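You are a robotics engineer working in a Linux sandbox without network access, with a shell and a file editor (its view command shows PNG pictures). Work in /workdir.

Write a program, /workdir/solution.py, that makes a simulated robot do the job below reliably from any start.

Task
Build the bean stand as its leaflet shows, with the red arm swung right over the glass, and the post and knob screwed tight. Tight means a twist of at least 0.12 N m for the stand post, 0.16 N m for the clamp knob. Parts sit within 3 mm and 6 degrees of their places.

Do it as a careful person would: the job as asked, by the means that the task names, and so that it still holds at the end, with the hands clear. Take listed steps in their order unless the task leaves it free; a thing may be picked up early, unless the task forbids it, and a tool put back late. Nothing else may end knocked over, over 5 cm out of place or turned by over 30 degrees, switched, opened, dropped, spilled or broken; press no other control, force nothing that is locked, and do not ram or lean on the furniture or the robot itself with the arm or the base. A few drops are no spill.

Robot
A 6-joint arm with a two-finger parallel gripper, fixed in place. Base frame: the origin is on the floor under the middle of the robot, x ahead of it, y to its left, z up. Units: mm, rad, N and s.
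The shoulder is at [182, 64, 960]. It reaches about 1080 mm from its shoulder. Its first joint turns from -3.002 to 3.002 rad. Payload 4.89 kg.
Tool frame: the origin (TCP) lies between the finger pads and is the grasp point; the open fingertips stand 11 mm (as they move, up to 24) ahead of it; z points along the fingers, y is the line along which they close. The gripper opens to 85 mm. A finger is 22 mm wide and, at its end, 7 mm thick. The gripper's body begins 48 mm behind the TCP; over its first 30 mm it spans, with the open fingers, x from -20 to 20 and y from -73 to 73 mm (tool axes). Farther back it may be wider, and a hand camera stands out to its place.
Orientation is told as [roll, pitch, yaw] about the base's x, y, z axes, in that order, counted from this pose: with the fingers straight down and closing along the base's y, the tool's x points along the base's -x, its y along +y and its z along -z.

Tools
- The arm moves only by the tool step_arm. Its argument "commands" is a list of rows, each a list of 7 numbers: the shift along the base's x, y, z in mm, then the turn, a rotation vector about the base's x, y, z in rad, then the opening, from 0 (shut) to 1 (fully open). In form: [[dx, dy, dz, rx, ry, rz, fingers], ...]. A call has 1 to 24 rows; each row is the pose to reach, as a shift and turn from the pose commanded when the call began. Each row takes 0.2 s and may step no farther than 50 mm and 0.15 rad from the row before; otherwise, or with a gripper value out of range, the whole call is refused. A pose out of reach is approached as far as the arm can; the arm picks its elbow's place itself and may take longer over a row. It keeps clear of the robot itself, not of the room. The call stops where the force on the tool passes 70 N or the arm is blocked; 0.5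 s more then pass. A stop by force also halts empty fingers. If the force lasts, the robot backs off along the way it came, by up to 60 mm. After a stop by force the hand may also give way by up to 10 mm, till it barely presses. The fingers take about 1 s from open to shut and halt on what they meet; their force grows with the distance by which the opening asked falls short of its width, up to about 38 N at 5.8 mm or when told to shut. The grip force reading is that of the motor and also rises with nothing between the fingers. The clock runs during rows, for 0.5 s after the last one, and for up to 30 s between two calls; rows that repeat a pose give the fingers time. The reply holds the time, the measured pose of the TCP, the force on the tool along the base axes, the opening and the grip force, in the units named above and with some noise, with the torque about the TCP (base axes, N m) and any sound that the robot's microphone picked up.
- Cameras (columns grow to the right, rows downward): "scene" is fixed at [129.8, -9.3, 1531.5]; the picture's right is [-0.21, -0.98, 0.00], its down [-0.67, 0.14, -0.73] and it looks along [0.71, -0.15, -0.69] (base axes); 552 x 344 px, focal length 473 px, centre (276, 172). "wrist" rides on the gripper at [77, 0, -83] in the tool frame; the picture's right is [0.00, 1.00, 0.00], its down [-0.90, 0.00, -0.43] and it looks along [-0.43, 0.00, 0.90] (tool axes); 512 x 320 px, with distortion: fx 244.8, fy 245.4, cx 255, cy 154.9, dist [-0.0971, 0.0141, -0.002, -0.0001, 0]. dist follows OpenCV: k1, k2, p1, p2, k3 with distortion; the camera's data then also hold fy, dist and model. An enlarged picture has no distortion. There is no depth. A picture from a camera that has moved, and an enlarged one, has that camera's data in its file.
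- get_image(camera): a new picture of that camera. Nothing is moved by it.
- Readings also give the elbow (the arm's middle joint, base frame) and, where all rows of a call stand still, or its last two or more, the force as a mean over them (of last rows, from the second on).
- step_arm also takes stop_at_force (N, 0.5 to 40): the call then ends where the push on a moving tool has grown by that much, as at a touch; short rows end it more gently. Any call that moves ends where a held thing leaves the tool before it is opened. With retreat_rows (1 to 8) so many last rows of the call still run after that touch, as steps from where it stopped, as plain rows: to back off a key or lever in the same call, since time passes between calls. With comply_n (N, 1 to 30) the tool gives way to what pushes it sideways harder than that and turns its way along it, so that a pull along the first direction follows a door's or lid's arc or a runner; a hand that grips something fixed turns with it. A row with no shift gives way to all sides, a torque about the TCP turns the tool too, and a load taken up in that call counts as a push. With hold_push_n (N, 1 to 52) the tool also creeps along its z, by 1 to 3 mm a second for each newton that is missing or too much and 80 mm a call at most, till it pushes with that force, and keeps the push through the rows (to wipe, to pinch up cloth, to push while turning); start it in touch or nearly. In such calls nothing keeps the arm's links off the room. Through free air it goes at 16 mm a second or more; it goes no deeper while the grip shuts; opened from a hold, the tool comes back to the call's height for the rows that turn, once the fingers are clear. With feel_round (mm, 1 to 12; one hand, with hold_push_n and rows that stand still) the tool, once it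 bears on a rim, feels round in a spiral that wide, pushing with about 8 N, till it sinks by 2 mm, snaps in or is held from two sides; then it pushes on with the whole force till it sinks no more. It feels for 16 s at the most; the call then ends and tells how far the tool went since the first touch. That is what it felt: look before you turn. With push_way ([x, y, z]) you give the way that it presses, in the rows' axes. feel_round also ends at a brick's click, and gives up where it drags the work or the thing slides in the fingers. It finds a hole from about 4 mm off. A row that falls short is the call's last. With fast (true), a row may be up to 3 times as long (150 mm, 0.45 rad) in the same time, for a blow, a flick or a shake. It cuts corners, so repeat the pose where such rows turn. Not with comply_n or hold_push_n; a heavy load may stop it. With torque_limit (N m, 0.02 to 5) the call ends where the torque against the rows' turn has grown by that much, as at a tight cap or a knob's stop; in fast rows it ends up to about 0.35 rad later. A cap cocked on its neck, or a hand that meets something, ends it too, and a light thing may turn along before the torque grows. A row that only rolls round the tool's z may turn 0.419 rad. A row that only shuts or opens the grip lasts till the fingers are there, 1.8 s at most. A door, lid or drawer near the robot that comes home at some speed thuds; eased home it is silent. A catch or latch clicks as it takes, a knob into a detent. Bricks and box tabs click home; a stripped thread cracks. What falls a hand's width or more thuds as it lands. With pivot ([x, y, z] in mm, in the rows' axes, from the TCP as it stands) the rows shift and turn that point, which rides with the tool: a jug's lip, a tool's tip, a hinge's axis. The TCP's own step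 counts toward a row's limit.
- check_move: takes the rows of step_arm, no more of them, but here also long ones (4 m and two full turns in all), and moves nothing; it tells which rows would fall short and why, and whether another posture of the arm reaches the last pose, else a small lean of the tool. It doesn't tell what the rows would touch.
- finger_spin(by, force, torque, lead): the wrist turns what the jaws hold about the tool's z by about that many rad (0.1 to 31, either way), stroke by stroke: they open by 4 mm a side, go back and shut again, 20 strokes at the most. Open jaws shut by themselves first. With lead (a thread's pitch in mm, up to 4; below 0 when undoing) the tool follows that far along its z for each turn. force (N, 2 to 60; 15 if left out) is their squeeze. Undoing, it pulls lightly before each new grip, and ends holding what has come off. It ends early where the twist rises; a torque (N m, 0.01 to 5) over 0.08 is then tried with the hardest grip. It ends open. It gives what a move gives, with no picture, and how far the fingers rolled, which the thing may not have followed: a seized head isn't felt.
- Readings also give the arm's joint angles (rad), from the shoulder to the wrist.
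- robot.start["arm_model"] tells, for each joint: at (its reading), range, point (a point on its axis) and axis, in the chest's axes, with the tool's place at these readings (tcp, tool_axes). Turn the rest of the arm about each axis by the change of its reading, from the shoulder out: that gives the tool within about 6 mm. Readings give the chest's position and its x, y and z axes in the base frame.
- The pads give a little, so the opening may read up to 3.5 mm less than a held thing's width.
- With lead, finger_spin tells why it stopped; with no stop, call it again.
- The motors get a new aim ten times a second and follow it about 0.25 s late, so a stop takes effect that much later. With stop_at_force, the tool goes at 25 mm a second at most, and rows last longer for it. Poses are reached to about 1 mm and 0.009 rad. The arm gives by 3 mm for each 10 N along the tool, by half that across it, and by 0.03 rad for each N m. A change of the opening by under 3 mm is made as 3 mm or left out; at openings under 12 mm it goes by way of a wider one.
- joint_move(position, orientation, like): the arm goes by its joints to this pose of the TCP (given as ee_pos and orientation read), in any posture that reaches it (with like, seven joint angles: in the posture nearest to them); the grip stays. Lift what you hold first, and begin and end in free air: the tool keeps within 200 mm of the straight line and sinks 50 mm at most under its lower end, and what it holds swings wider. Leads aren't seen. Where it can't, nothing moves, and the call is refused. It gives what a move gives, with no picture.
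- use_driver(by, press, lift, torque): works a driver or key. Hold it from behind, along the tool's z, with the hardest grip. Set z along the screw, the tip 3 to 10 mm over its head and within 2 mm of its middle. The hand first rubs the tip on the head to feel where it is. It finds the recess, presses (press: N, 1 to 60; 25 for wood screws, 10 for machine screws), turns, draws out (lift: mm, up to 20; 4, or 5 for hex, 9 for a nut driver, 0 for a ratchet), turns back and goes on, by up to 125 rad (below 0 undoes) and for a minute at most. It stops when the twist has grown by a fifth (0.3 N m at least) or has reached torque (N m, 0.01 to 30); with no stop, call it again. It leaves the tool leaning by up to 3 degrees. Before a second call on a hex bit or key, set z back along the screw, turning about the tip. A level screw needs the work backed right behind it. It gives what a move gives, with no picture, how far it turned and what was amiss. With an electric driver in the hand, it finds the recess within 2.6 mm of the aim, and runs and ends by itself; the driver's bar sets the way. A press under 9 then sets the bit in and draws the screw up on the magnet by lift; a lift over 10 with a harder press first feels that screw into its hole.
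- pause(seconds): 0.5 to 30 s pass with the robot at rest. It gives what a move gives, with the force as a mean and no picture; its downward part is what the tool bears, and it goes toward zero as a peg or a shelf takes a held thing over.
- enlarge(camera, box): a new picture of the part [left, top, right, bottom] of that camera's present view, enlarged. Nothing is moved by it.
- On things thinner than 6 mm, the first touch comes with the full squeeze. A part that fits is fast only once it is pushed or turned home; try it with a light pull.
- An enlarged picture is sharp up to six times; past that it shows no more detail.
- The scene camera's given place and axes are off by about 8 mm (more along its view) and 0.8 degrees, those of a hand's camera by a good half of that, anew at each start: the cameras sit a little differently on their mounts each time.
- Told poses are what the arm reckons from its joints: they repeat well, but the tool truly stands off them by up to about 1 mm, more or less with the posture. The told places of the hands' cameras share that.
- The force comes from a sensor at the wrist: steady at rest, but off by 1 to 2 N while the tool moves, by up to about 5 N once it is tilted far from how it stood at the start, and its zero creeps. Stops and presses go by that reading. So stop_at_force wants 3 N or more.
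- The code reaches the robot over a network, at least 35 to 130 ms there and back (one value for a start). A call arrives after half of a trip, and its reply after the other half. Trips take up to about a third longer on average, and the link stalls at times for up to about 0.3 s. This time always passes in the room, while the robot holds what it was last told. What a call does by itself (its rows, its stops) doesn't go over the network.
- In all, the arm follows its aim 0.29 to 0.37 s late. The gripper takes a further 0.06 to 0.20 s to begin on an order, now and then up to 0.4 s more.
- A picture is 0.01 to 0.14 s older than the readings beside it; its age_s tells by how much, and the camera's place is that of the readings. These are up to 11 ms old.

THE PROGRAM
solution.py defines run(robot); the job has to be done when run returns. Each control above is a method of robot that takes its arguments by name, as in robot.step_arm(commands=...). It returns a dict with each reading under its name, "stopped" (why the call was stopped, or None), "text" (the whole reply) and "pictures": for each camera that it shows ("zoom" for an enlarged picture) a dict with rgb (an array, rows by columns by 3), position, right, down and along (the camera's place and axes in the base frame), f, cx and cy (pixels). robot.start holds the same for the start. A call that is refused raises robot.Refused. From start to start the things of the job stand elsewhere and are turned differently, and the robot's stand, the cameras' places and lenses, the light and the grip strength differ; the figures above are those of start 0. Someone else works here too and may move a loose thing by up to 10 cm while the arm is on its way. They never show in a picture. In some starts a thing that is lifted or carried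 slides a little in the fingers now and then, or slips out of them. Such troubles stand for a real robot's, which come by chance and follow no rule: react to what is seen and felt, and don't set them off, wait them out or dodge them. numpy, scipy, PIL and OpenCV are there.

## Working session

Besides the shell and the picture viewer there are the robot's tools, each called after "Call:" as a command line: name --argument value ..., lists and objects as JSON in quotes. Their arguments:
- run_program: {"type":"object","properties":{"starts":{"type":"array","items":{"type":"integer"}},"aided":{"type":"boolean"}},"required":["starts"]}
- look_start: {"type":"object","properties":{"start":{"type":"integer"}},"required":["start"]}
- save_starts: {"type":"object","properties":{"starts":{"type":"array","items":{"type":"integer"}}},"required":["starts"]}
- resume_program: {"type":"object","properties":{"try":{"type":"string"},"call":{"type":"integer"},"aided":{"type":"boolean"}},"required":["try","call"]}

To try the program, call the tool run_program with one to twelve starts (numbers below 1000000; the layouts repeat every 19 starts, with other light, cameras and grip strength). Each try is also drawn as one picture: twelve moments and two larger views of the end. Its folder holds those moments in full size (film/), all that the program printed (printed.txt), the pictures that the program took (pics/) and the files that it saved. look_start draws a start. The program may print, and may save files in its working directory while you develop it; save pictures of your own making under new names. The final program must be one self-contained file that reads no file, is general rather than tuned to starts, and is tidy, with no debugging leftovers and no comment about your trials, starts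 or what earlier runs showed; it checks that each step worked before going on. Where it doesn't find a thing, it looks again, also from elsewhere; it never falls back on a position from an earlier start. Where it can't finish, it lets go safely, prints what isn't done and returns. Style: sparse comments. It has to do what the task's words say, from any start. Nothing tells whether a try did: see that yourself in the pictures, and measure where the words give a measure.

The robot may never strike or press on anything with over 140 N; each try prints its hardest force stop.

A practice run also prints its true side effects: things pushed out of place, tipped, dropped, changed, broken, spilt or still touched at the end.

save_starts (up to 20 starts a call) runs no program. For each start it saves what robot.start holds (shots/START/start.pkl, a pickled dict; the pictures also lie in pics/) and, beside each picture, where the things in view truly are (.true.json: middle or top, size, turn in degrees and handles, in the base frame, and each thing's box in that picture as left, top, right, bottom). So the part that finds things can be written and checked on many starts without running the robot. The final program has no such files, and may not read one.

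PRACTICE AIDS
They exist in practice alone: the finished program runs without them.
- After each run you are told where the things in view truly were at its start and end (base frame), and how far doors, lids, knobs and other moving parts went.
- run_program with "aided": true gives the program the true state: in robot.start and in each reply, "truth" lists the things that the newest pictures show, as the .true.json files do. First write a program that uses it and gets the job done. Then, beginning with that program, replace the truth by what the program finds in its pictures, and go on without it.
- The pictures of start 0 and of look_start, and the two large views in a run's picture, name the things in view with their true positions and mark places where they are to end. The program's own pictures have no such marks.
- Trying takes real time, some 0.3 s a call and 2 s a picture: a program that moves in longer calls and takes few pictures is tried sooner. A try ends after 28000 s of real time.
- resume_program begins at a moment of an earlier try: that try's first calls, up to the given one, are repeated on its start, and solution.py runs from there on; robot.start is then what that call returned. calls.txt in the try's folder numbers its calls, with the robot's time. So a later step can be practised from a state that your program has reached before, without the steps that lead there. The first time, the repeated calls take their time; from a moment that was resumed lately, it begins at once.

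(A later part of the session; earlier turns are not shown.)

Call:
run_program --starts '[3626,6044,9671,10880,20012,20013,20015,20017,20020,20022,20024,20025]'

```text
start 3626: the program ran to its end; ended at 965 s after 489 calls; force stops 0; side effects: none; picture: runs/062_start3626/film.png
truly, at the start (base frame, mm): stand base middle [836.0, 93.0, 741.0], turned -30.0 degrees; glass cradle middle [1069.0, -98.0, 742.0], turned 62.0 degrees; measuring glass middle [916.0, -82.0, 763.0], turned 118.0 degrees; spacer sleeve middle [739.0, 265.0, 745.0], turned -166.0 degrees; swing arm middle [790.0, -107.0, 741.0], turned -42.0 degrees; bean hopper middle [626.0, -60.0, 772.0], turned 81.0 degrees; stopper rod middle [649.0, 140.0, 806.0], turned -45.0 degrees; hopper cover middle [533.0, 43.0, 742.0], turned 68.0 degrees; stand post middle [608.0, 99.0, 800.0], turned -45.0 degrees; clamp knob middle [725.0, -141.0, 741.0], turned -29.0 degrees; green bulb adapter middle [514.0, 228.0, 777.0], turned -45.0 degrees; blue bulb adapter middle [458.0, 172.0, 777.0], turned -45.0 degrees; blue bulb middle [453.0, 289.0, 772.0], turned -45.0 degrees; red bulb middle [397.0, 233.0, 772.0], turned -45.0 degrees; bean stand leaflet middle [985.0, 215.0, 863.0], turned -45.0 degrees; yellow bulb adapter middle [392.0, 350.0, 777.0], turned -45.0 degrees
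truly, at the end (base frame, mm): stand base middle [836.0, 93.0, 741.0], turned -30.0 degrees; glass cradle middle [874.0, 71.0, 756.0], turned 145.0 degrees; measuring glass middle [875.0, 71.0, 781.0], turned 128.0 degrees; spacer sleeve middle [788.0, 120.0, 830.0], turned 151.0 degrees; swing arm middle [834.0, 94.0, 854.0], turned -30.0 degrees; bean hopper middle [875.0, 71.0, 868.0], turned 96.0 degrees; stopper rod middle [876.0, 70.0, 900.0], turned -50.0 degrees; hopper cover middle [877.0, 70.0, 917.0], turned 53.0 degrees; stand post middle [788.0, 120.0, 810.0], turned -64.0 degrees; clamp knob middle [788.0, 120.0, 878.0], turned -6.0 degrees; bean stand leaflet middle [985.0, 215.0, 863.0], turned -45.0 degrees
truly, parts that move: brown mailer left inner wall turns from 90 (shut) to 0 (open) degrees: 0 at the start, 0 to 0 on the way, 0 at the end; brown mailer left wall top turns from 90 (shut) to 0 (open) degrees: 0 at the start, 0 to 0 on the way, 0 at the end; brown mailer left outer wall turns from 90 (shut) to 0 (open) degrees: -0 at the start, -0 to -0 on the way, -0 at the end; brown mailer left back ear turns from 90 (shut) to 0 (open) degrees: 0 at the start, 0 to 0 on the way, 0 at the end; brown mailer left lid wing turns from 90 (shut) to 0 (open) degrees: 0 at the start, 0 to 0 on the way, 0 at the end
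The bean stand is built.

start 6044: the program ran to its end; ended at 977 s after 497 calls; force stops 0; side effects: none; picture: runs/062_start6044/film.png
truly, at the start (base frame, mm): stand base middle [869.0, -2.0, 741.0], turned -50.0 degrees; glass cradle middle [999.0, -150.0, 742.0], turned -169.0 degrees; measuring glass middle [842.0, -130.0, 763.0], turned 124.0 degrees; spacer sleeve middle [724.0, 14.0, 745.0], turned -174.0 degrees; swing arm middle [683.0, -67.0, 741.0], turned -45.0 degrees; bean hopper middle [666.0, 215.0, 772.0], turned -55.0 degrees; stopper rod middle [649.0, 69.0, 806.0], turned -45.0 degrees; hopper cover middle [877.0, -272.0, 742.0], turned 2.0 degrees; stand post middle [608.0, 28.0, 800.0], turned -45.0 degrees; clamp knob middle [725.0, -210.0, 741.0], turned 147.0 degrees; yellow bulb adapter middle [392.0, 279.0, 777.0], turned -45.0 degrees; dome night light middle [336.0, 223.0, 773.0], turned -45.0 degrees; blue bulb middle [453.0, 218.0, 772.0], turned -45.0 degrees; red bulb middle [397.0, 162.0, 772.0], turned -45.0 degrees; green bulb adapter middle [514.0, 158.0, 777.0], turned -45.0 degrees; blue bulb adapter middle [457.0, 101.0, 777.0], turned -45.0 degrees
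truly, at the end (base frame, mm): stand base middle [869.0, -2.0, 741.0], turned -50.0 degrees; glass cradle middle [899.0, -35.0, 756.0], turned -104.0 degrees; measuring glass middle [900.0, -35.0, 781.0], turned 134.0 degrees; spacer sleeve middle [834.0, 40.0, 830.0], turned 26.0 degrees; swing arm middle [868.0, -1.0, 854.0], turned -50.0 degrees; bean hopper middle [898.0, -36.0, 868.0], turned -45.0 degrees; stopper rod middle [898.0, -36.0, 900.0], turned -50.0 degrees; hopper cover middle [899.0, -37.0, 917.0], turned 18.0 degrees; stand post middle [833.0, 40.0, 810.0], turned -78.0 degrees; clamp knob middle [834.0, 40.0, 878.0], turned 164.0 degrees; bean stand leaflet middle [959.0, 162.0, 863.0], turned -45.0 degrees; lens box middle [1022.0, -279.0, 739.0], turned 43.0 degrees
truly, parts that move: brown mailer left inner wall turns from 90 (shut) to 0 (open) degrees: 0 at the start, 0 to 0 on the way, 0 at the end; brown mailer left wall top turns from 90 (shut) to 0 (open) degrees: 0 at the start, 0 to 0 on the way, 0 at the end; brown mailer left outer wall turns from 90 (shut) to 0 (open) degrees: -0 at the start, -0 to -0 on the way, -0 at the end; brown mailer left back ear turns from 90 (shut) to 0 (open) degrees: 0 at the start, 0 to 0 on the way, 0 at the end; brown mailer left lid wing turns from 90 (shut) to 0 (open) degrees: 0 at the start, 0 to 0 on the way, 0 at the end; brown mailer left front ear turns from 90 (shut) to 0 (open) degrees: -0 at the start, -0 to -0 on the way, -0 at the end
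The bean stand is built.

start 9671: the program ran to its end; ended at 1077 s after 531 calls; force stops 0; side effects: none; picture: runs/062_start9671/film.png
truly, at the start (base frame, mm): stand base middle [928.0, 89.0, 741.0], turned -51.0 degrees; glass cradle middle [988.0, -206.0, 742.0], turned -1.0 degrees; measuring glass middle [1019.0, -63.0, 763.0], turned -11.0 degrees; spacer sleeve middle [940.0, -95.0, 745.0], turned 146.0 degrees; swing arm middle [806.0, 40.0, 741.0], turned -70.0 degrees; bean hopper middle [641.0, 1.0, 772.0], turned -46.0 degrees; stopper rod middle [720.0, 140.0, 806.0], turned -45.0 degrees; hopper cover middle [759.0, -117.0, 742.0], turned -127.0 degrees; stand post middle [679.0, 99.0, 800.0], turned -45.0 degrees; clamp knob middle [690.0, -80.0, 741.0], turned -118.0 degrees
truly, at the end (base frame, mm): stand base middle [928.0, 89.0, 741.0], turned -51.0 degrees; glass cradle middle [957.0, 54.0, 756.0], turned 29.0 degrees; measuring glass middle [957.0, 54.0, 781.0], turned -4.0 degrees; spacer sleeve middle [893.0, 132.0, 830.0], turned 159.0 degrees; swing arm middle [927.0, 91.0, 854.0], turned -51.0 degrees; bean hopper middle [956.0, 53.0, 868.0], turned -39.0 degrees; stopper rod middle [956.0, 52.0, 900.0], turned -50.0 degrees; hopper cover middle [956.0, 51.0, 917.0], turned -114.0 degrees; stand post middle [893.0, 132.0, 810.0], turned -60.0 degrees; clamp knob middle [893.0, 132.0, 878.0], turned -93.0 degrees; bean stand leaflet middle [1056.0, 215.0, 863.0], turned -45.0 degrees
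truly, parts that move: brown mailer left inner wall turns from 90 (shut) to 0 (open) degrees: 0 at the start, 0 to 0 on the way, 0 at the end; brown mailer left wall top turns from 90 (shut) to 0 (open) degrees: 0 at the start, 0 to 0 on the way, 0 at the end; brown mailer left front ear turns from 90 (shut) to 0 (open) degrees: -0 at the start, -0 to -0 on the way, -0 at the end; brown mailer left outer wall turns from 90 (shut) to 0 (open) degrees: -0 at the start, -0 to -0 on the way, -0 at the end
Trouble: the part slipped out of the fingers.
The bean stand is built.

start 10880: the program ran to its end; ended at 1456 s after 712 calls; force stops 0; side effects: none; picture: runs/062_start10880/film.png
truly, at the start (base frame, mm): stand base middle [903.0, 67.0, 741.0], turned -63.0 degrees; glass cradle middle [1070.0, -40.0, 742.0], turned 26.0 degrees; measuring glass middle [920.0, -193.0, 763.0], turned -80.0 degrees; spacer sleeve middle [624.0, 65.0, 745.0], turned -28.0 degrees; swing arm middle [795.0, -4.0, 741.0], turned -52.0 degrees; bean hopper middle [643.0, 173.0, 772.0], turned 52.0 degrees; stopper rod middle [720.0, 140.0, 806.0], turned -45.0 degrees; hopper cover middle [786.0, -119.0, 742.0], turned 149.0 degrees; stand post middle [679.0, 99.0, 800.0], turned -45.0 degrees; clamp knob middle [723.0, -70.0, 741.0], turned -39.0 degrees; blue bulb adapter middle [528.0, 172.0, 777.0], turned -45.0 degrees; green bulb adapter middle [585.0, 228.0, 777.0], turned -45.0 degrees; red bulb middle [467.0, 233.0, 772.0], turned -45.0 degrees; blue bulb middle [524.0, 289.0, 772.0], turned -45.0 degrees; dome night light middle [407.0, 293.0, 773.0], turned -45.0 degrees; yellow bulb adapter middle [463.0, 350.0, 777.0], turned -45.0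 degrees
truly, at the end (base frame, mm): 
truly, parts that move: brown mailer left inner wall turns from 90 (shut) to 0 (open) degrees: 0 at the start, 0 to 0 on the way, 0 at the end; brown mailer left lid wing turns from 90 (shut) to 0 (open) degrees: 0 at the start, 0 to 0 on the way, 0 at the end; brown mailer left back ear turns from 90 (shut) to 0 (open) degrees: 0 at the start, 0 to 0 on the way, 0 at the end; brown mailer left wall top turns from 90 (shut) to 0 (open) degrees: 0 at the start, 0 to 0 on the way, 0 at the end; brown mailer left outer wall turns from 90 (shut) to 0 (open) degrees: -0 at the start, -0 to -0 on the way, -0 at the end; brown mailer left front ear turns from 90 (shut) to 0 (open) degrees: -0 at the start, -0 to -0 on the way, -0 at the end
Trouble: the part slipped out of the fingers.
Trouble: the part slipped out of the fingers.
Trouble: the fingers met something on the way down to the cover.
Trouble: the fingers met something on the way down to the cover.
Trouble: the fingers met something on the way down to the cover.
Stopped: the fingers met something on the way down to the cover. Not done: fitting the cover, the last check.

start 20012: the program ran to its end; ended at 1113 s after 557 calls; force stops 0; side effects: none; picture: runs/062_start20012/film.png
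truly, at the start (base frame, mm): stand base middle [843.0, 71.0, 741.0], turned -45.0 degrees; glass cradle middle [853.0, -135.0, 742.0], turned 78.0 degrees; measuring glass middle [923.0, -64.0, 763.0], turned 12.0 degrees; spacer sleeve middle [690.0, 62.0, 745.0], turned -139.0 degrees; swing arm middle [761.0, -46.0, 741.0], turned 158.0 degrees; bean hopper middle [613.0, 197.0, 772.0], turned 104.0 degrees; stopper rod middle [649.0, 140.0, 806.0], turned -45.0 degrees; hopper cover middle [697.0, -142.0, 742.0], turned -74.0 degrees; stand post middle [608.0, 99.0, 800.0], turned -45.0 degrees; clamp knob middle [631.0, -2.0, 741.0], turned 69.0 degrees; blue bulb adapter middle [458.0, 172.0, 777.0], turned -45.0 degrees; green bulb adapter middle [514.0, 228.0, 777.0], turned -45.0 degrees; red bulb middle [397.0, 233.0, 772.0], turned -45.0 degrees; blue bulb middle [453.0, 289.0, 772.0], turned -45.0 degrees; dome night light middle [336.0, 293.0, 773.0], turned -45.0 degrees; yellow bulb adapter middle [392.0, 350.0, 777.0], turned -45.0 degrees
truly, at the end (base frame, mm): stand base middle [842.0, 71.0, 741.0], turned -45.0 degrees; glass cradle middle [875.0, 39.0, 756.0], turned 165.0 degrees; measuring glass middle [875.0, 38.0, 781.0], turned 22.0 degrees; spacer sleeve middle [804.0, 110.0, 830.0], turned 167.0 degrees; swing arm middle [841.0, 72.0, 854.0], turned -46.0 degrees; bean hopper middle [875.0, 38.0, 868.0], turned 113.0 degrees; stopper rod middle [876.0, 37.0, 900.0], turned -52.0 degrees; hopper cover middle [877.0, 37.0, 917.0], turned -57.0 degrees; stand post middle [804.0, 110.0, 810.0], turned -66.0 degrees; clamp knob middle [804.0, 110.0, 878.0], turned 97.0 degrees; bean stand leaflet middle [938.0, 228.0, 863.0], turned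 -43.0 degrees; lens box middle [1022.0, -209.0, 739.0], turned 43.0 degrees
truly, parts that move: brown mailer left inner wall turns from 90 (shut) to 0 (open) degrees: 0 at the start, 0 to 0 on the way, 0 at the end; brown mailer left outer wall turns from 90 (shut) to 0 (open) degrees: -0 at the start, -0 to -0 on the way, -0 at the end; brown mailer left back ear turns from 90 (shut) to 0 (open) degrees: 0 at the start, 0 to 0 on the way, 0 at the end; brown mailer left front ear turns from 90 (shut) to 0 (open) degrees: -0 at the start, -0 to -0 on the way, -0 at the end; brown mailer left wall top turns from 90 (shut) to 0 (open) degrees: 0 at the start, 0 to 0 on the way, 0 at the end
Trouble: the sleeve is not where it was expected.
The bean stand is built.

start 20013: the program ran to its end; ended at 1018 s after 535 calls; force stops 0; side effects: none; picture: runs/062_start20013/film.png
truly, at the start (base frame, mm): stand base middle [842.0, 159.0, 741.0], turned 130.0 degrees; glass cradle middle [936.0, -121.0, 742.0], turned -36.0 degrees; measuring glass middle [925.0, 10.0, 763.0], turned -95.0 degrees; spacer sleeve middle [510.0, 173.0, 745.0], turned 163.0 degrees; swing arm middle [728.0, 90.0, 741.0], turned -38.0 degrees; bean hopper middle [700.0, 262.0, 778.0], turned -45.0 degrees; stopper rod middle [649.0, 211.0, 806.0], turned -45.0 degrees; hopper cover middle [791.0, -56.0, 742.0], turned -44.0 degrees; stand post middle [608.0, 170.0, 800.0], turned -45.0 degrees; clamp knob middle [638.0, 27.0, 741.0], turned -6.0 degrees
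truly, at the end (base frame, mm): stand base middle [842.0, 159.0, 741.0], turned 130.0 degrees; glass cradle middle [813.0, 193.0, 756.0], turned 15.0 degrees; measuring glass middle [813.0, 193.0, 781.0], turned -78.0 degrees; spacer sleeve middle [877.0, 117.0, 830.0], turned -165.0 degrees; swing arm middle [843.0, 158.0, 854.0], turned 129.0 degrees; bean hopper middle [814.0, 194.0, 868.0], turned -52.0 degrees; stopper rod middle [813.0, 194.0, 900.0], turned -50.0 degrees; hopper cover middle [814.0, 195.0, 917.0], turned -26.0 degrees; stand post middle [877.0, 116.0, 810.0], turned -62.0 degrees; clamp knob middle [877.0, 116.0, 878.0], turned 4.0 degrees; bean stand leaflet middle [1008.0, 241.0, 863.0], turned -46.0 degrees
truly, parts that move: brown mailer left inner wall turns from 90 (shut) to 0 (open) degrees: 0 at the start, 0 to 0 on the way, 0 at the end; brown mailer left wall top turns from 90 (shut) to 0 (open) degrees: 0 at the start, 0 to 0 on the way, 0 at the end; brown mailer left outer wall turns from 90 (shut) to 0 (open) degrees: -0 at the start, -0 to -0 on the way, -0 at the end; brown mailer left front ear turns from 90 (shut) to 0 (open) degrees: -0 at the start, -0 to -0 on the way, -0 at the end; brown mailer left back ear turns from 90 (shut) to 0 (open) degrees: 0 at the start, 0 to 0 on the way, 0 at the end
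The bean stand is built.

start 20015: the program ran to its end; ended at 945 s after 496 calls; force stops 0; side effects: none; picture: runs/062_start20015/film.png
truly, at the start (base frame, mm): stand base middle [752.0, 150.0, 741.0], turned -53.0 degrees; glass cradle middle [970.0, -49.0, 742.0], turned -31.0 degrees; measuring glass middle [871.0, -65.0, 763.0], turned 133.0 degrees; spacer sleeve middle [566.0, 107.0, 745.0], turned -89.0 degrees; swing arm middle [712.0, 7.0, 741.0], turned -73.0 degrees; bean hopper middle [535.0, 262.0, 772.0], turned 5.0 degrees; stopper rod middle [578.0, 211.0, 806.0], turned -45.0 degrees; hopper cover middle [674.0, -107.0, 742.0], turned -171.0 degrees; stand post middle [537.0, 170.0, 800.0], turned -45.0 degrees; clamp knob middle [608.0, -28.0, 741.0], turned -172.0 degrees
truly, at the end (base frame, mm): stand base middle [752.0, 151.0, 741.0], turned -53.0 degrees; glass cradle middle [779.0, 115.0, 756.0], turned -65.0 degrees; measuring glass middle [779.0, 115.0, 781.0], turned 146.0 degrees; spacer sleeve middle [719.0, 195.0, 830.0], turned -33.0 degrees; swing arm middle [750.0, 152.0, 854.0], turned -54.0 degrees; bean hopper middle [778.0, 114.0, 868.0], turned 18.0 degrees; stopper rod middle [779.0, 114.0, 900.0], turned -54.0 degrees; hopper cover middle [779.0, 114.0, 917.0], turned -149.0 degrees; stand post middle [719.0, 195.0, 810.0], turned -59.0 degrees; clamp knob middle [719.0, 194.0, 878.0], turned -152.0 degrees; bean stand leaflet middle [862.0, 319.0, 863.0], turned -49.0 degrees
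truly, parts that move: brown mailer left inner wall turns from 90 (shut) to 0 (open) degrees: 0 at the start, 0 to 0 on the way, 0 at the end; brown mailer left wall top turns from 90 (shut) to 0 (open) degrees: 0 at the start, 0 to 0 on the way, 0 at the end; brown mailer left outer wall turns from 90 (shut) to 0 (open) degrees: -0 at the start, -0 to -0 on the way, -0 at the end; brown mailer left back ear turns from 90 (shut) to 0 (open) degrees: 0 at the start, 0 to 0 on the way, 0 at the end; brown mailer left lid wing turns from 90 (shut) to 0 (open) degrees: 0 at the start, 0 to 0 on the way, 0 at the end
The bean stand is built.

start 20017: the program ran to its end; ended at 922 s after 456 calls; force stops 0; side effects: none; picture: runs/062_start20017/film.png
truly, at the start (base frame, mm): stand base middle [911.0, -59.0, 741.0], turned -46.0 degrees; glass cradle middle [997.0, -252.0, 742.0], turned -117.0 degrees; measuring glass middle [897.0, -190.0, 763.0], turned 51.0 degrees; spacer sleeve middle [891.0, -276.0, 745.0], turned 66.0 degrees; swing arm middle [776.0, -111.0, 741.0], turned -58.0 degrees; bean hopper middle [610.0, -60.0, 772.0], turned -106.0 degrees; stopper rod middle [684.0, 34.0, 806.0], turned -45.0 degrees; hopper cover middle [786.0, -289.0, 742.0], turned -111.0 degrees; stand post middle [643.0, -7.0, 800.0], turned -45.0 degrees; clamp knob middle [703.0, -154.0, 741.0], turned -168.0 degrees; green bulb adapter middle [549.0, 122.0, 777.0], turned -45.0 degrees; blue bulb adapter middle [493.0, 66.0, 777.0], turned -45.0 degrees; blue bulb middle [489.0, 183.0, 772.0], turned -45.0 degrees; red bulb middle [432.0, 127.0, 772.0], turned -45.0 degrees; yellow bulb adapter middle [428.0, 244.0, 777.0], turned -45.0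 degrees; dome night light middle [371.0, 187.0, 773.0], turned -45.0 degrees
truly, at the end (base frame, mm): stand base middle [912.0, -59.0, 741.0], turned -46.0 degrees; glass cradle middle [943.0, -92.0, 756.0], turned -65.0 degrees; measuring glass middle [944.0, -92.0, 781.0], turned 58.0 degrees; spacer sleeve middle [873.0, -20.0, 830.0], turned 101.0 degrees; swing arm middle [910.0, -58.0, 854.0], turned -47.0 degrees; bean hopper middle [942.0, -93.0, 868.0], turned -101.0 degrees; stopper rod middle [943.0, -93.0, 900.0], turned -48.0 degrees; hopper cover middle [943.0, -93.0, 917.0], turned -93.0 degrees; stand post middle [873.0, -20.0, 810.0], turned -114.0 degrees; clamp knob middle [873.0, -20.0, 878.0], turned -146.0 degrees; bean stand leaflet middle [1009.0, 103.0, 863.0], turned -49.0 degrees; lens box middle [1057.0, -315.0, 739.0], turned 43.0 degrees
truly, parts that move: brown mailer left inner wall turns from 90 (shut) to 0 (open) degrees: 0 at the start, 0 to 0 on the way, 0 at the end; brown mailer left wall top turns from 90 (shut) to 0 (open) degrees: 0 at the start, 0 to 0 on the way, 0 at the end; brown mailer left back ear turns from 90 (shut) to 0 (open) degrees: 0 at the start, 0 to 0 on the way, 0 at the end; brown mailer left outer wall turns from 90 (shut) to 0 (open) degrees: -0 at the start, -0 to -0 on the way, -0 at the end; brown mailer left lid wing turns from 90 (shut) to 0 (open) degrees: 0 at the start, 0 to 0 on the way, 0 at the end; brown mailer left front ear turns from 90 (shut) to 0 (open) degrees: -0 at the start, -0 to -0 on the way, -0 at the end
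The bean stand is built.

start 20020: the program ran to its end; ended at 1197 s after 587 calls; force stops 0; side effects: none; picture: runs/062_start20020/film.png
truly, at the start (base frame, mm): stand base middle [975.0, 129.0, 741.0], turned -44.0 degrees; glass cradle middle [1013.0, -176.0, 742.0], turned 145.0 degrees; measuring glass middle [859.0, -59.0, 763.0], turned -6.0 degrees; spacer sleeve middle [924.0, -227.0, 745.0], turned -39.0 degrees; swing arm middle [756.0, 23.0, 741.0], turned -56.0 degrees; bean hopper middle [819.0, 310.0, 772.0], turned 125.0 degrees; stopper rod middle [755.0, 175.0, 806.0], turned -45.0 degrees; hopper cover middle [813.0, 109.0, 742.0], turned -136.0 degrees; stand post middle [714.0, 134.0, 800.0], turned -45.0 degrees; clamp knob middle [590.0, 118.0, 741.0], turned 84.0 degrees; blue bulb adapter middle [564.0, 207.0, 777.0], turned -45.0 degrees; green bulb adapter middle [620.0, 264.0, 777.0], turned -45.0 degrees; red bulb middle [503.0, 268.0, 772.0], turned -45.0 degrees; blue bulb middle [559.0, 325.0, 772.0], turned -45.0 degrees
truly, at the end (base frame, mm): stand base middle [975.0, 129.0, 741.0], turned -44.0 degrees; glass cradle middle [1007.0, 98.0, 756.0], turned 180.0 degrees; measuring glass middle [1007.0, 98.0, 781.0], turned 6.0 degrees; spacer sleeve middle [935.0, 167.0, 830.0], turned -17.0 degrees; swing arm middle [974.0, 130.0, 854.0], turned -44.0 degrees; bean hopper middle [1007.0, 98.0, 868.0], turned 116.0 degrees; stopper rod middle [1008.0, 97.0, 900.0], turned -52.0 degrees; hopper cover middle [1009.0, 96.0, 917.0], turned 119.0 degrees; stand post middle [935.0, 167.0, 810.0], turned -65.0 degrees; clamp knob middle [935.0, 167.0, 878.0], turned 141.0 degrees; bean stand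 leaflet middle [1092.0, 250.0, 863.0], turned -45.0 degrees; green bulb adapter middle [620.0, 264.0, 777.0], turned -45.0 degrees
truly, parts that move: brown mailer left inner wall turns from 90 (shut) to 0 (open) degrees: 0 at the start, 0 to 0 on the way, 0 at the end; brown mailer left lid wing turns from 90 (shut) to 0 (open) degrees: 0 at the start, 0 to 0 on the way, 0 at the end; brown mailer left wall top turns from 90 (shut) to 0 (open) degrees: 0 at the start, 0 to 0 on the way, 0 at the end; brown mailer left outer wall turns from 90 (shut) to 0 (open) degrees: -0 at the start, -0 to -0 on the way, -0 at the end; brown mailer left front ear turns from 90 (shut) to 0 (open) degrees: -0 at the start, -0 to -0 on the way, -0 at the end; brown mailer left back ear turns from 90 (shut) to 0 (open) degrees: 0 at the start, 0 to 0 on the way, 0 at the end
Trouble: the part slipped out of the fingers.
The bean stand is built.

start 20022: the program ran to its end; ended at 965 s after 498 calls; force stops 0; side effects: none; picture: runs/062_start20022/film.png
truly, at the start (base frame, mm): stand base middle [814.0, 57.0, 741.0], turned -47.0 degrees; glass cradle middle [947.0, -45.0, 742.0], turned 128.0 degrees; measuring glass middle [870.0, -224.0, 763.0], turned -77.0 degrees; spacer sleeve middle [824.0, -277.0, 745.0], turned -33.0 degrees; swing arm middle [690.0, -9.0, 741.0], turned -58.0 degrees; bean hopper middle [636.0, 214.0, 772.0], turned -119.0 degrees; stopper rod middle [614.0, 105.0, 806.0], turned -45.0 degrees; hopper cover middle [728.0, -187.0, 742.0], turned 103.0 degrees; stand post middle [573.0, 64.0, 800.0], turned -45.0 degrees; clamp knob middle [609.0, -81.0, 741.0], turned 56.0 degrees; blue bulb adapter middle [422.0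, 136.0, 777.0], turned -45.0 degrees; red bulb middle [361.0, 197.0, 772.0], turned -45.0 degrees; green bulb adapter middle [479.0, 193.0, 777.0], turned -45.0 degrees; blue bulb middle [418.0, 254.0, 772.0], turned -45.0 degrees; dome night light middle [301.0, 258.0, 773.0], turned -45.0 degrees; yellow bulb adapter middle [357.0, 315.0, 777.0], turned -45.0 degrees
truly, at the end (base frame, mm): stand base middle [814.0, 57.0, 741.0], turned -47.0 degrees; glass cradle middle [845.0, 24.0, 756.0], turned 116.0 degrees; measuring glass middle [845.0, 25.0, 781.0], turned -61.0 degrees; spacer sleeve middle [776.0, 98.0, 830.0], turned -5.0 degrees; swing arm middle [813.0, 59.0, 854.0], turned -47.0 degrees; bean hopper middle [845.0, 25.0, 868.0], turned -127.0 degrees; stopper rod middle [845.0, 24.0, 900.0], turned -50.0 degrees; hopper cover middle [846.0, 24.0, 917.0], turned 121.0 degrees; stand post middle [776.0, 97.0, 810.0], turned -70.0 degrees; clamp knob middle [776.0, 97.0, 878.0], turned 76.0 degrees; bean stand leaflet middle [950.0, 179.0, 863.0], turned -45.0 degrees
truly, parts that move: brown mailer left inner wall turns from 90 (shut) to 0 (open) degrees: 0 at the start, 0 to 0 on the way, 0 at the end; brown mailer left lid wing turns from 90 (shut) to 0 (open) degrees: 0 at the start, 0 to 0 on the way, 0 at the end; brown mailer left back ear turns from 90 (shut) to 0 (open) degrees: 0 at the start, 0 to 0 on the way, 0 at the end; brown mailer back wall turns from 90 (shut) to 0 (open) degrees: -0 at the start, -0 to -0 on the way, -0 at the end; brown mailer left wall top turns from 90 (shut) to 0 (open) degrees: 0 at the start, 0 to 0 on the way, 0 at the end; brown mailer left outer wall turns from 90 (shut) to 0 (open) degrees: -0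 at the start, -0 to -0 on the way, -0 at the end; brown mailer lid turns from 90 (shut) to 0 (open) degrees: -0 at the start, -0 to -0 on the way, -0 at the end; brown mailer left front ear turns from 90 (shut) to 0 (open) degrees: -0 at the start, -0 to -0 on the way, -0 at the end
The bean stand is built.

start 20024: the program ran to its end; ended at 1146 s after 568 calls; force stops 0; side effects: none; picture: runs/062_start20024/film.png
truly, at the start (base frame, mm): stand base middle [760.0, 37.0, 741.0], turned -48.0 degrees; glass cradle middle [943.0, -64.0, 742.0], turned -149.0 degrees; measuring glass middle [883.0, -228.0, 763.0], turned 134.0 degrees; spacer sleeve middle [514.0, -15.0, 745.0], turned 120.0 degrees; swing arm middle [699.0, -78.0, 741.0], turned -36.0 degrees; bean hopper middle [665.0, 230.0, 772.0], turned 138.0 degrees; stopper rod middle [614.0, 105.0, 806.0], turned -45.0 degrees; hopper cover middle [818.0, -160.0, 742.0], turned -112.0 degrees; stand post middle [573.0, 64.0, 800.0], turned -45.0 degrees; clamp knob middle [797.0, -257.0, 741.0], turned 51.0 degrees; green bulb adapter middle [479.0, 193.0, 777.0], turned -45.0 degrees; blue bulb middle [418.0, 254.0, 772.0], turned -45.0 degrees; blue bulb adapter middle [422.0, 136.0, 777.0], turned -45.0 degrees; red bulb middle [361.0, 197.0, 772.0], turned -45.0 degrees; yellow bulb adapter middle [357.0, 315.0, 777.0], turned -45.0 degrees; dome night light middle [301.0, 258.0, 773.0], turned -45.0 degrees
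truly, at the end (base frame, mm): stand base middle [759.0, 38.0, 741.0], turned -48.0 degrees; glass cradle middle [790.0, 5.0, 756.0], turned -82.0 degrees; measuring glass middle [790.0, 4.0, 781.0], turned 148.0 degrees; spacer sleeve middle [723.0, 79.0, 830.0], turned 102.0 degrees; swing arm middle [758.0, 39.0, 854.0], turned -49.0 degrees; bean hopper middle [789.0, 3.0, 868.0], turned 118.0 degrees; stopper rod middle [789.0, 3.0, 900.0], turned -52.0 degrees; hopper cover middle [790.0, 3.0, 917.0], turned -101.0 degrees; stand post middle [723.0, 79.0, 810.0], turned -71.0 degrees; clamp knob middle [723.0, 78.0, 878.0], turned 81.0 degrees; bean stand leaflet middle [950.0, 179.0, 863.0], turned -45.0 degrees
truly, parts that move: brown mailer left inner wall turns from 90 (shut) to 0 (open) degrees: 0 at the start, 0 to 0 on the way, 0 at the end; brown mailer left wall top turns from 90 (shut) to 0 (open) degrees: 0 at the start, 0 to 0 on the way, 0 at the end; brown mailer left back ear turns from 90 (shut) to 0 (open) degrees: 0 at the start, 0 to 0 on the way, 0 at the end; brown mailer left outer wall turns from 90 (shut) to 0 (open) degrees: -0 at the start, -0 to -0 on the way, -0 at the end; brown mailer left front ear turns from 90 (shut) to 0 (open) degrees: -0 at the start, -0 to -0 on the way, -0 at the end
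Trouble: the cradle is not where it was expected.
The bean stand is built.

start 20025: the program ran to its end; ended at 1143 s after 573 calls; force stops 0; side effects: none; picture: runs/062_start20025/film.png
truly, at the start (base frame, mm): stand base middle [772.0, 174.0, 741.0], turned -50.0 degrees; glass cradle middle [967.0, -45.0, 742.0], turned -66.0 degrees; measuring glass middle [844.0, -8.0, 763.0], turned -57.0 degrees; spacer sleeve middle [792.0, -58.0, 745.0], turned -141.0 degrees; swing arm middle [647.0, 89.0, 741.0], turned 113.0 degrees; bean hopper middle [645.0, 338.0, 772.0], turned -102.0 degrees; stopper rod middle [578.0, 211.0, 806.0], turned -45.0 degrees; hopper cover middle [711.0, -116.0, 742.0], turned 44.0 degrees; stand post middle [537.0, 170.0, 800.0], turned -45.0 degrees; clamp knob middle [578.0, 19.0, 741.0], turned -128.0 degrees; dome night light middle [265.0, 364.0, 773.0], turned -45.0 degrees; yellow bulb adapter middle [322.0, 421.0, 777.0], turned -45.0 degrees; red bulb middle [326.0, 303.0, 772.0], turned -45.0 degrees; blue bulb middle [383.0, 360.0, 772.0], turned -45.0 degrees; blue bulb adapter middle [387.0, 243.0, 777.0], turned -45.0 degrees; green bulb adapter middle [443.0, 299.0, 777.0], turned -45.0 degrees
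truly, at the end (base frame, mm): stand base middle [772.0, 175.0, 741.0], turned -49.0 degrees; glass cradle middle [800.0, 140.0, 756.0], turned -24.0 degrees; measuring glass middle [800.0, 139.0, 781.0], turned -47.0 degrees; spacer sleeve middle [736.0, 217.0, 830.0], turned -120.0 degrees; swing arm middle [770.0, 176.0, 854.0], turned -50.0 degrees; bean hopper middle [800.0, 140.0, 868.0], turned -158.0 degrees; stopper rod middle [800.0, 140.0, 900.0], turned -53.0 degrees; hopper cover middle [801.0, 140.0, 917.0], turned 72.0 degrees; stand post middle [736.0, 216.0, 810.0], turned -57.0 degrees; clamp knob middle [736.0, 216.0, 878.0], turned -95.0 degrees; bean stand leaflet middle [921.0, 281.0, 863.0], turned -45.0 degrees
truly, parts that move: brown mailer left inner wall turns from 90 (shut) to 0 (open) degrees: 0 at the start, 0 to 0 on the way, 0 at the end; brown mailer left wall top turns from 90 (shut) to 0 (open) degrees: 0 at the start, 0 to 0 on the way, 0 at the end; brown mailer left outer wall turns from 90 (shut) to 0 (open) degrees: -0 at the start, -0 to -0 on the way, -0 at the end; brown mailer left front ear turns from 90 (shut) to 0 (open) degrees: -0 at the start, -0 to -0 on the way, -0 at the end; brown mailer left back ear turns from 90 (shut) to 0 (open) degrees: 0 at the start, 0 to 0 on the way, 0 at the end; brown mailer left lid wing turns from 90 (shut) to 0 (open) degrees: 0 at the start, 0 to 0 on the way, 0 at the end
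Trouble: the part slipped out of the fingers.
The bean stand is built.
```

View /workdir/runs/062_start10880/film.png

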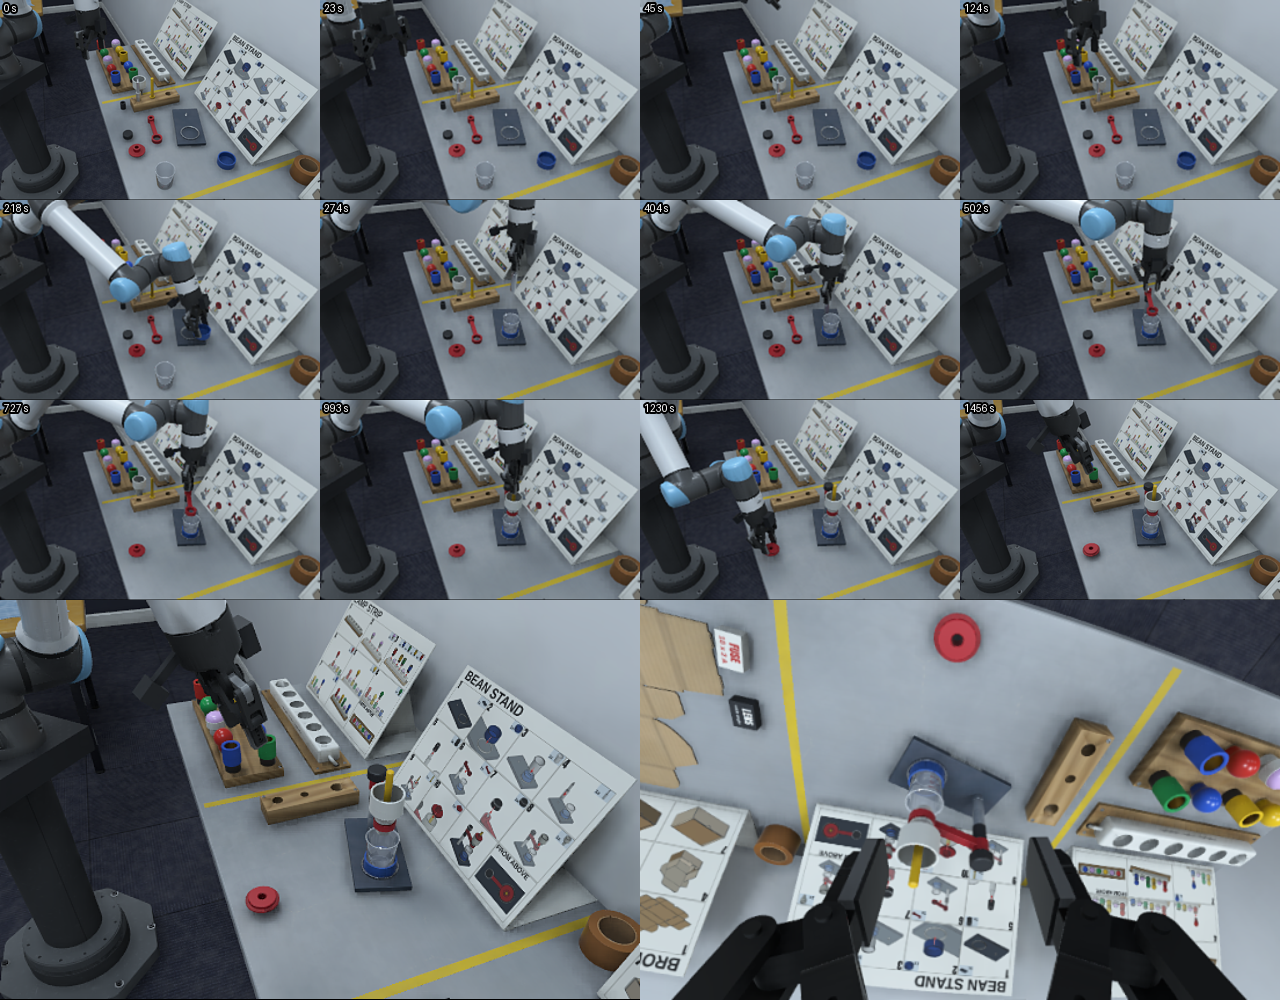

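```bash
cd /workdir; cat > dev/seq.py <<'E'
import re,sys,glob,os
run=sys.argv[1]
L=[l.split() for l in open(f'/workdir/runs/{run}/calls.txt')]
s=''.join({'step_arm':'.','get_image':'G','enlarge':'z','finger_spin':'F','pause':'p'}.get(l[3],'?') for l in L)
P=sorted(os.path.basename(f)[:-4] for f in glob.glob(f'/workdir/runs/{run}/pics/*.png') if not os.path.basename(f).startswith('000'))
C=[i for i,c in enumerate(s) if c in 'Gz']
assert len(P)==len(C),(len(P),len(C))
for m in re.finditer(r'(\.{1,2}G){6,}',s): print('survey calls',m.start()+1,m.end(),'t',L[m.start()][1],L[m.end()-1][1])
lo=int(sys.argv[2]) if len(sys.argv)>2 else 0
print(' '.join(f'{i+1}:{p[:3]}' for i,p in zip(C,P) if i>=lo and 'zoom' in p))
E
python3 dev/seq.py 062_start10880 470
```

```text
survey calls 1 49 t 1.9 49.1
survey calls 79 97 t 125.0 172.8
survey calls 519 555 t 1022.3 1062.4
survey calls 571 607 t 1127.2 1167.3
survey calls 618 654 t 1237.2 1276.8
survey calls 665 701 t 1344.7 1384.5
471:510 475:514 476:515 478:517 483:522 487:526 491:530 494:533 495:534 497:536 502:542 505:545 506:546 509:549 513:553 557:598 559:600 562:604 565:607 609:652 611:654 656:701 658:703 704:750 706:752
```

```bash
cd /workdir && python3 - <<'E'
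import cv2,numpy as np
N=('549','553','598','600','604','607','652','654','701','703','750','752')
ims=[cv2.putText(cv2.resize(cv2.imread(f'runs/062_start10880/pics/{n}_zoom.png'),(320,200)),n,(4,18),0,0.6,(255,0,255),2) for n in N]
cv2.imwrite('v/a.png',np.vstack([np.hstack(ims[i:i+4]) for i in (0,4,8)]))
E
```

```text
(no output)
```

View /workdir/v/a.png

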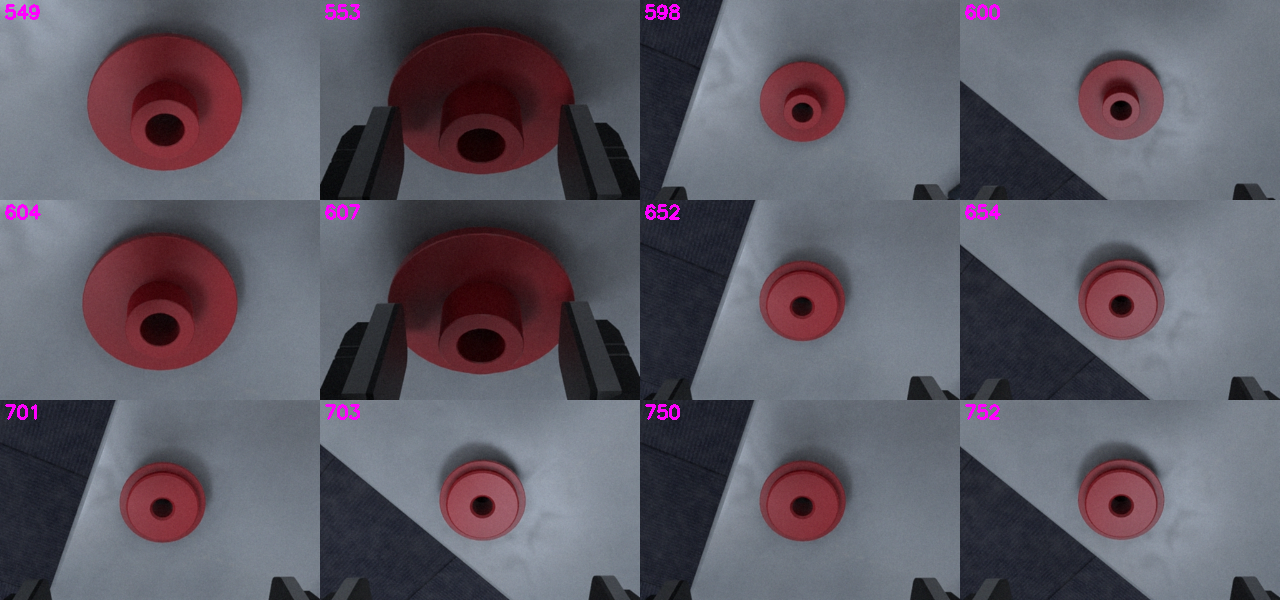

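```bash
cd /workdir && cat dev/resume_main.py dev/drop_main.py dev/main.py; sed -n 110,275p dev/p3_vision.py | grep -n "def \|edges" 
```

```text
def run(robot):
    robot = Spy(robot)
    try:
        robot.start['pictures']['wrist'] = robot.get_image(camera='wrist')['pictures']['wrist']
        d, first = (pickle.load(open(f'/workdir/runs/{RUN}/{f}.pkl', 'rb')) for f in (PK, 'survey2'))
        job = Job(robot)
        job.mount.error, job.bench, job.white, job.fixtures = d['error'], d['bench'], d['white'], d['fixtures']
        job.frames = {n: Frame(*f) for n, f in d['frames'].items()}
        job.done = list(d['done'])
        job.first_views = [Picture(p, job.mount, hand_blocks(85)) for r in first['rows'][:2] for p in r]
        places = np.array([f[0][:2] for f in first['frames'].values()])
        spots = combinations(*(np.arange(low, high, 20) for low, high in zip(places.min(0), places.max(0))), job.bench)
        job.free_spots = spots[Delaunay(places).find_simplex(spots[:, :2]) >= 0]
        name = [n for n in SEATS if n not in job.done][0]
        job.frames[name] = upright([*job.hand.pose[:2], job.bench])
        _S[0] = 10
        job.recover(name, Dropped())
        job.persist(name, partial(job.fit, name))
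        print('fitted', name)
        job.withdraw()
    except Exception as e:
        log(traceback.format_exc()); print('FAILED', repr(e))
RUN, PK = '046_start75', 'again10'
DROPS = ["cradle", "glass", "post", "post", "sleeve", "arm", "knob", "hopper", "hopper", "rod", "cover"]
_travel = Scene.travel
_left = []
_rng = [None]
def _dropping(job, goal):
    if job.held in _left:
        name = job.held; _left.remove(name)
        poses = job.route(job.hand.pose, goal, 32.0)
        k = max(2, int(len(poses) * _rng[0].uniform(0.25, 0.9)))
        job.hand.follow(poses[:k])
        job.hand.grip(job.hand.opening + 25)
        job.hand.grip(0)
        job.robot.get_image(camera='scene')
        log("DROPPED", name, 'from', (job.hand.measured @ job.hold).at, true_middle(name))
        raise Dropped("the part slipped out of the fingers")
    return _travel(job, goal)
Scene.travel = _dropping
_run = run
def run(robot):
    _rng[0] = np.random.default_rng(int(robot.start["pictures"]["wrist"]["rgb"].sum()) + SEED)
    _left[:] = dict.fromkeys(n for n in DROPS if _rng[0].random() < SHARE)
    log("will drop", _left)
    try:
        _run(Spy(robot))
    except Exception as e:
        log(traceback.format_exc()); print('FAILED', repr(e))
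SEED, SHARE = 5, 0.35
_run = run
def run(robot):
    try:
        _run(Spy(robot))
    except Exception as e:
        log(traceback.format_exc()); print('FAILED', repr(e))
2:    """Points of a part's edges, and where a picture shows them."""
9:    def misses(self, frame, lens=None):
10:        """How far, in mm, the edges of a part at that frame lie from those seen."""
14:    def borne_out(self, frame):
18:    def stretches_seen(self, frame):
19:        """The same for stretches of the picture, so that edges that fall on one another count once."""
25:def outline(picture, shape, frame, others=()):
26:    """The edges of a part that the picture can show: points in the part, pixels and their normals."""
28:    points, tangents = shape.edges(frame.inner(eye))
39:def edge_profiles(picture, uv, normals, reach):
49:def match_edges(picture, shape, frame, reach_mm, others=()):
65:def moved(frame, change, axes=np.eye(3)):
70:def edge_support(picture, uv, normals, blur):
77:def search(picture, shape, frame, changes, step, others=(), pivot=None, costs=0.0):
92:def slide_onto(picture, shape, frame, reach_mm, others=(), lifts=0):
93:    """The level shift within reach, after one of the lifts, that lays the part's edges best on the picture's."""
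101:def robust_solve(misses, x, weights, softness, rounds):
111:def fit_part(pictures, shape, frame, doubt, reaches=(1.5, 0.8, 0.5), axes=np.eye(3), others=()):
114:    Returns the frame, the share of its edges that the pictures bear out, and the matches.
119:    def at(x):
126:        matches = [match_edges(p, shape, at(x), reach, others) for p in pictures]
132:def calibrate(mount, sightings, bench):
153:        def misses(x):
```

```bash
cd /workdir && for s in 9671 20020 20025; do python3 dev/seq.py 062_start$s 9999; done; python3 - <<'E'
import cv2,numpy as np,re,glob,os
ims=[]
for st in (9671,20020,20025):
    run=f'062_start{st}'
    L=[l.split() for l in open(f'/workdir/runs/{run}/calls.txt')]
    s=''.join({'step_arm':'.','get_image':'G','enlarge':'z','finger_spin':'F','pause':'p'}.get(l[3],'?') for l in L)
    P=sorted(f for f in glob.glob(f'/workdir/runs/{run}/pics/*.png') if not os.path.basename(f).startswith('000'))
    C=[i for i,c in enumerate(s) if c in 'Gz']
    m=[m for m in re.finditer(r'(\.{1,2}G){6,}',s) if m.start()>110][0]
    before=[p for i,p in zip(C,P) if i<m.start()][-1]; after=[p for i,p in zip(C,P) if i>=m.end() and 'zoom' in p][:2]
    ims+=[cv2.putText(cv2.resize(cv2.imread(p),(320,200)),f'{st} {os.path.basename(p)[:3]}',(4,18),0,0.6,(255,0,255),2) for p in [before]+after]
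cv2.imwrite('v/a.png',np.vstack([np.hstack(ims[i:i+3]) for i in (0,3,6)]))
E
```

```text
survey calls 1 49 t 1.3 48.2
survey calls 79 97 t 123.5 170.4
survey calls 467 503 t 959.8 996.4

survey calls 1 49 t 1.9 48.2
survey calls 75 105 t 121.9 180.6
survey calls 227 269 t 478.4 534.4

survey calls 1 49 t 1.5 50.6
survey calls 514 544 t 1030.9 1061.0
```

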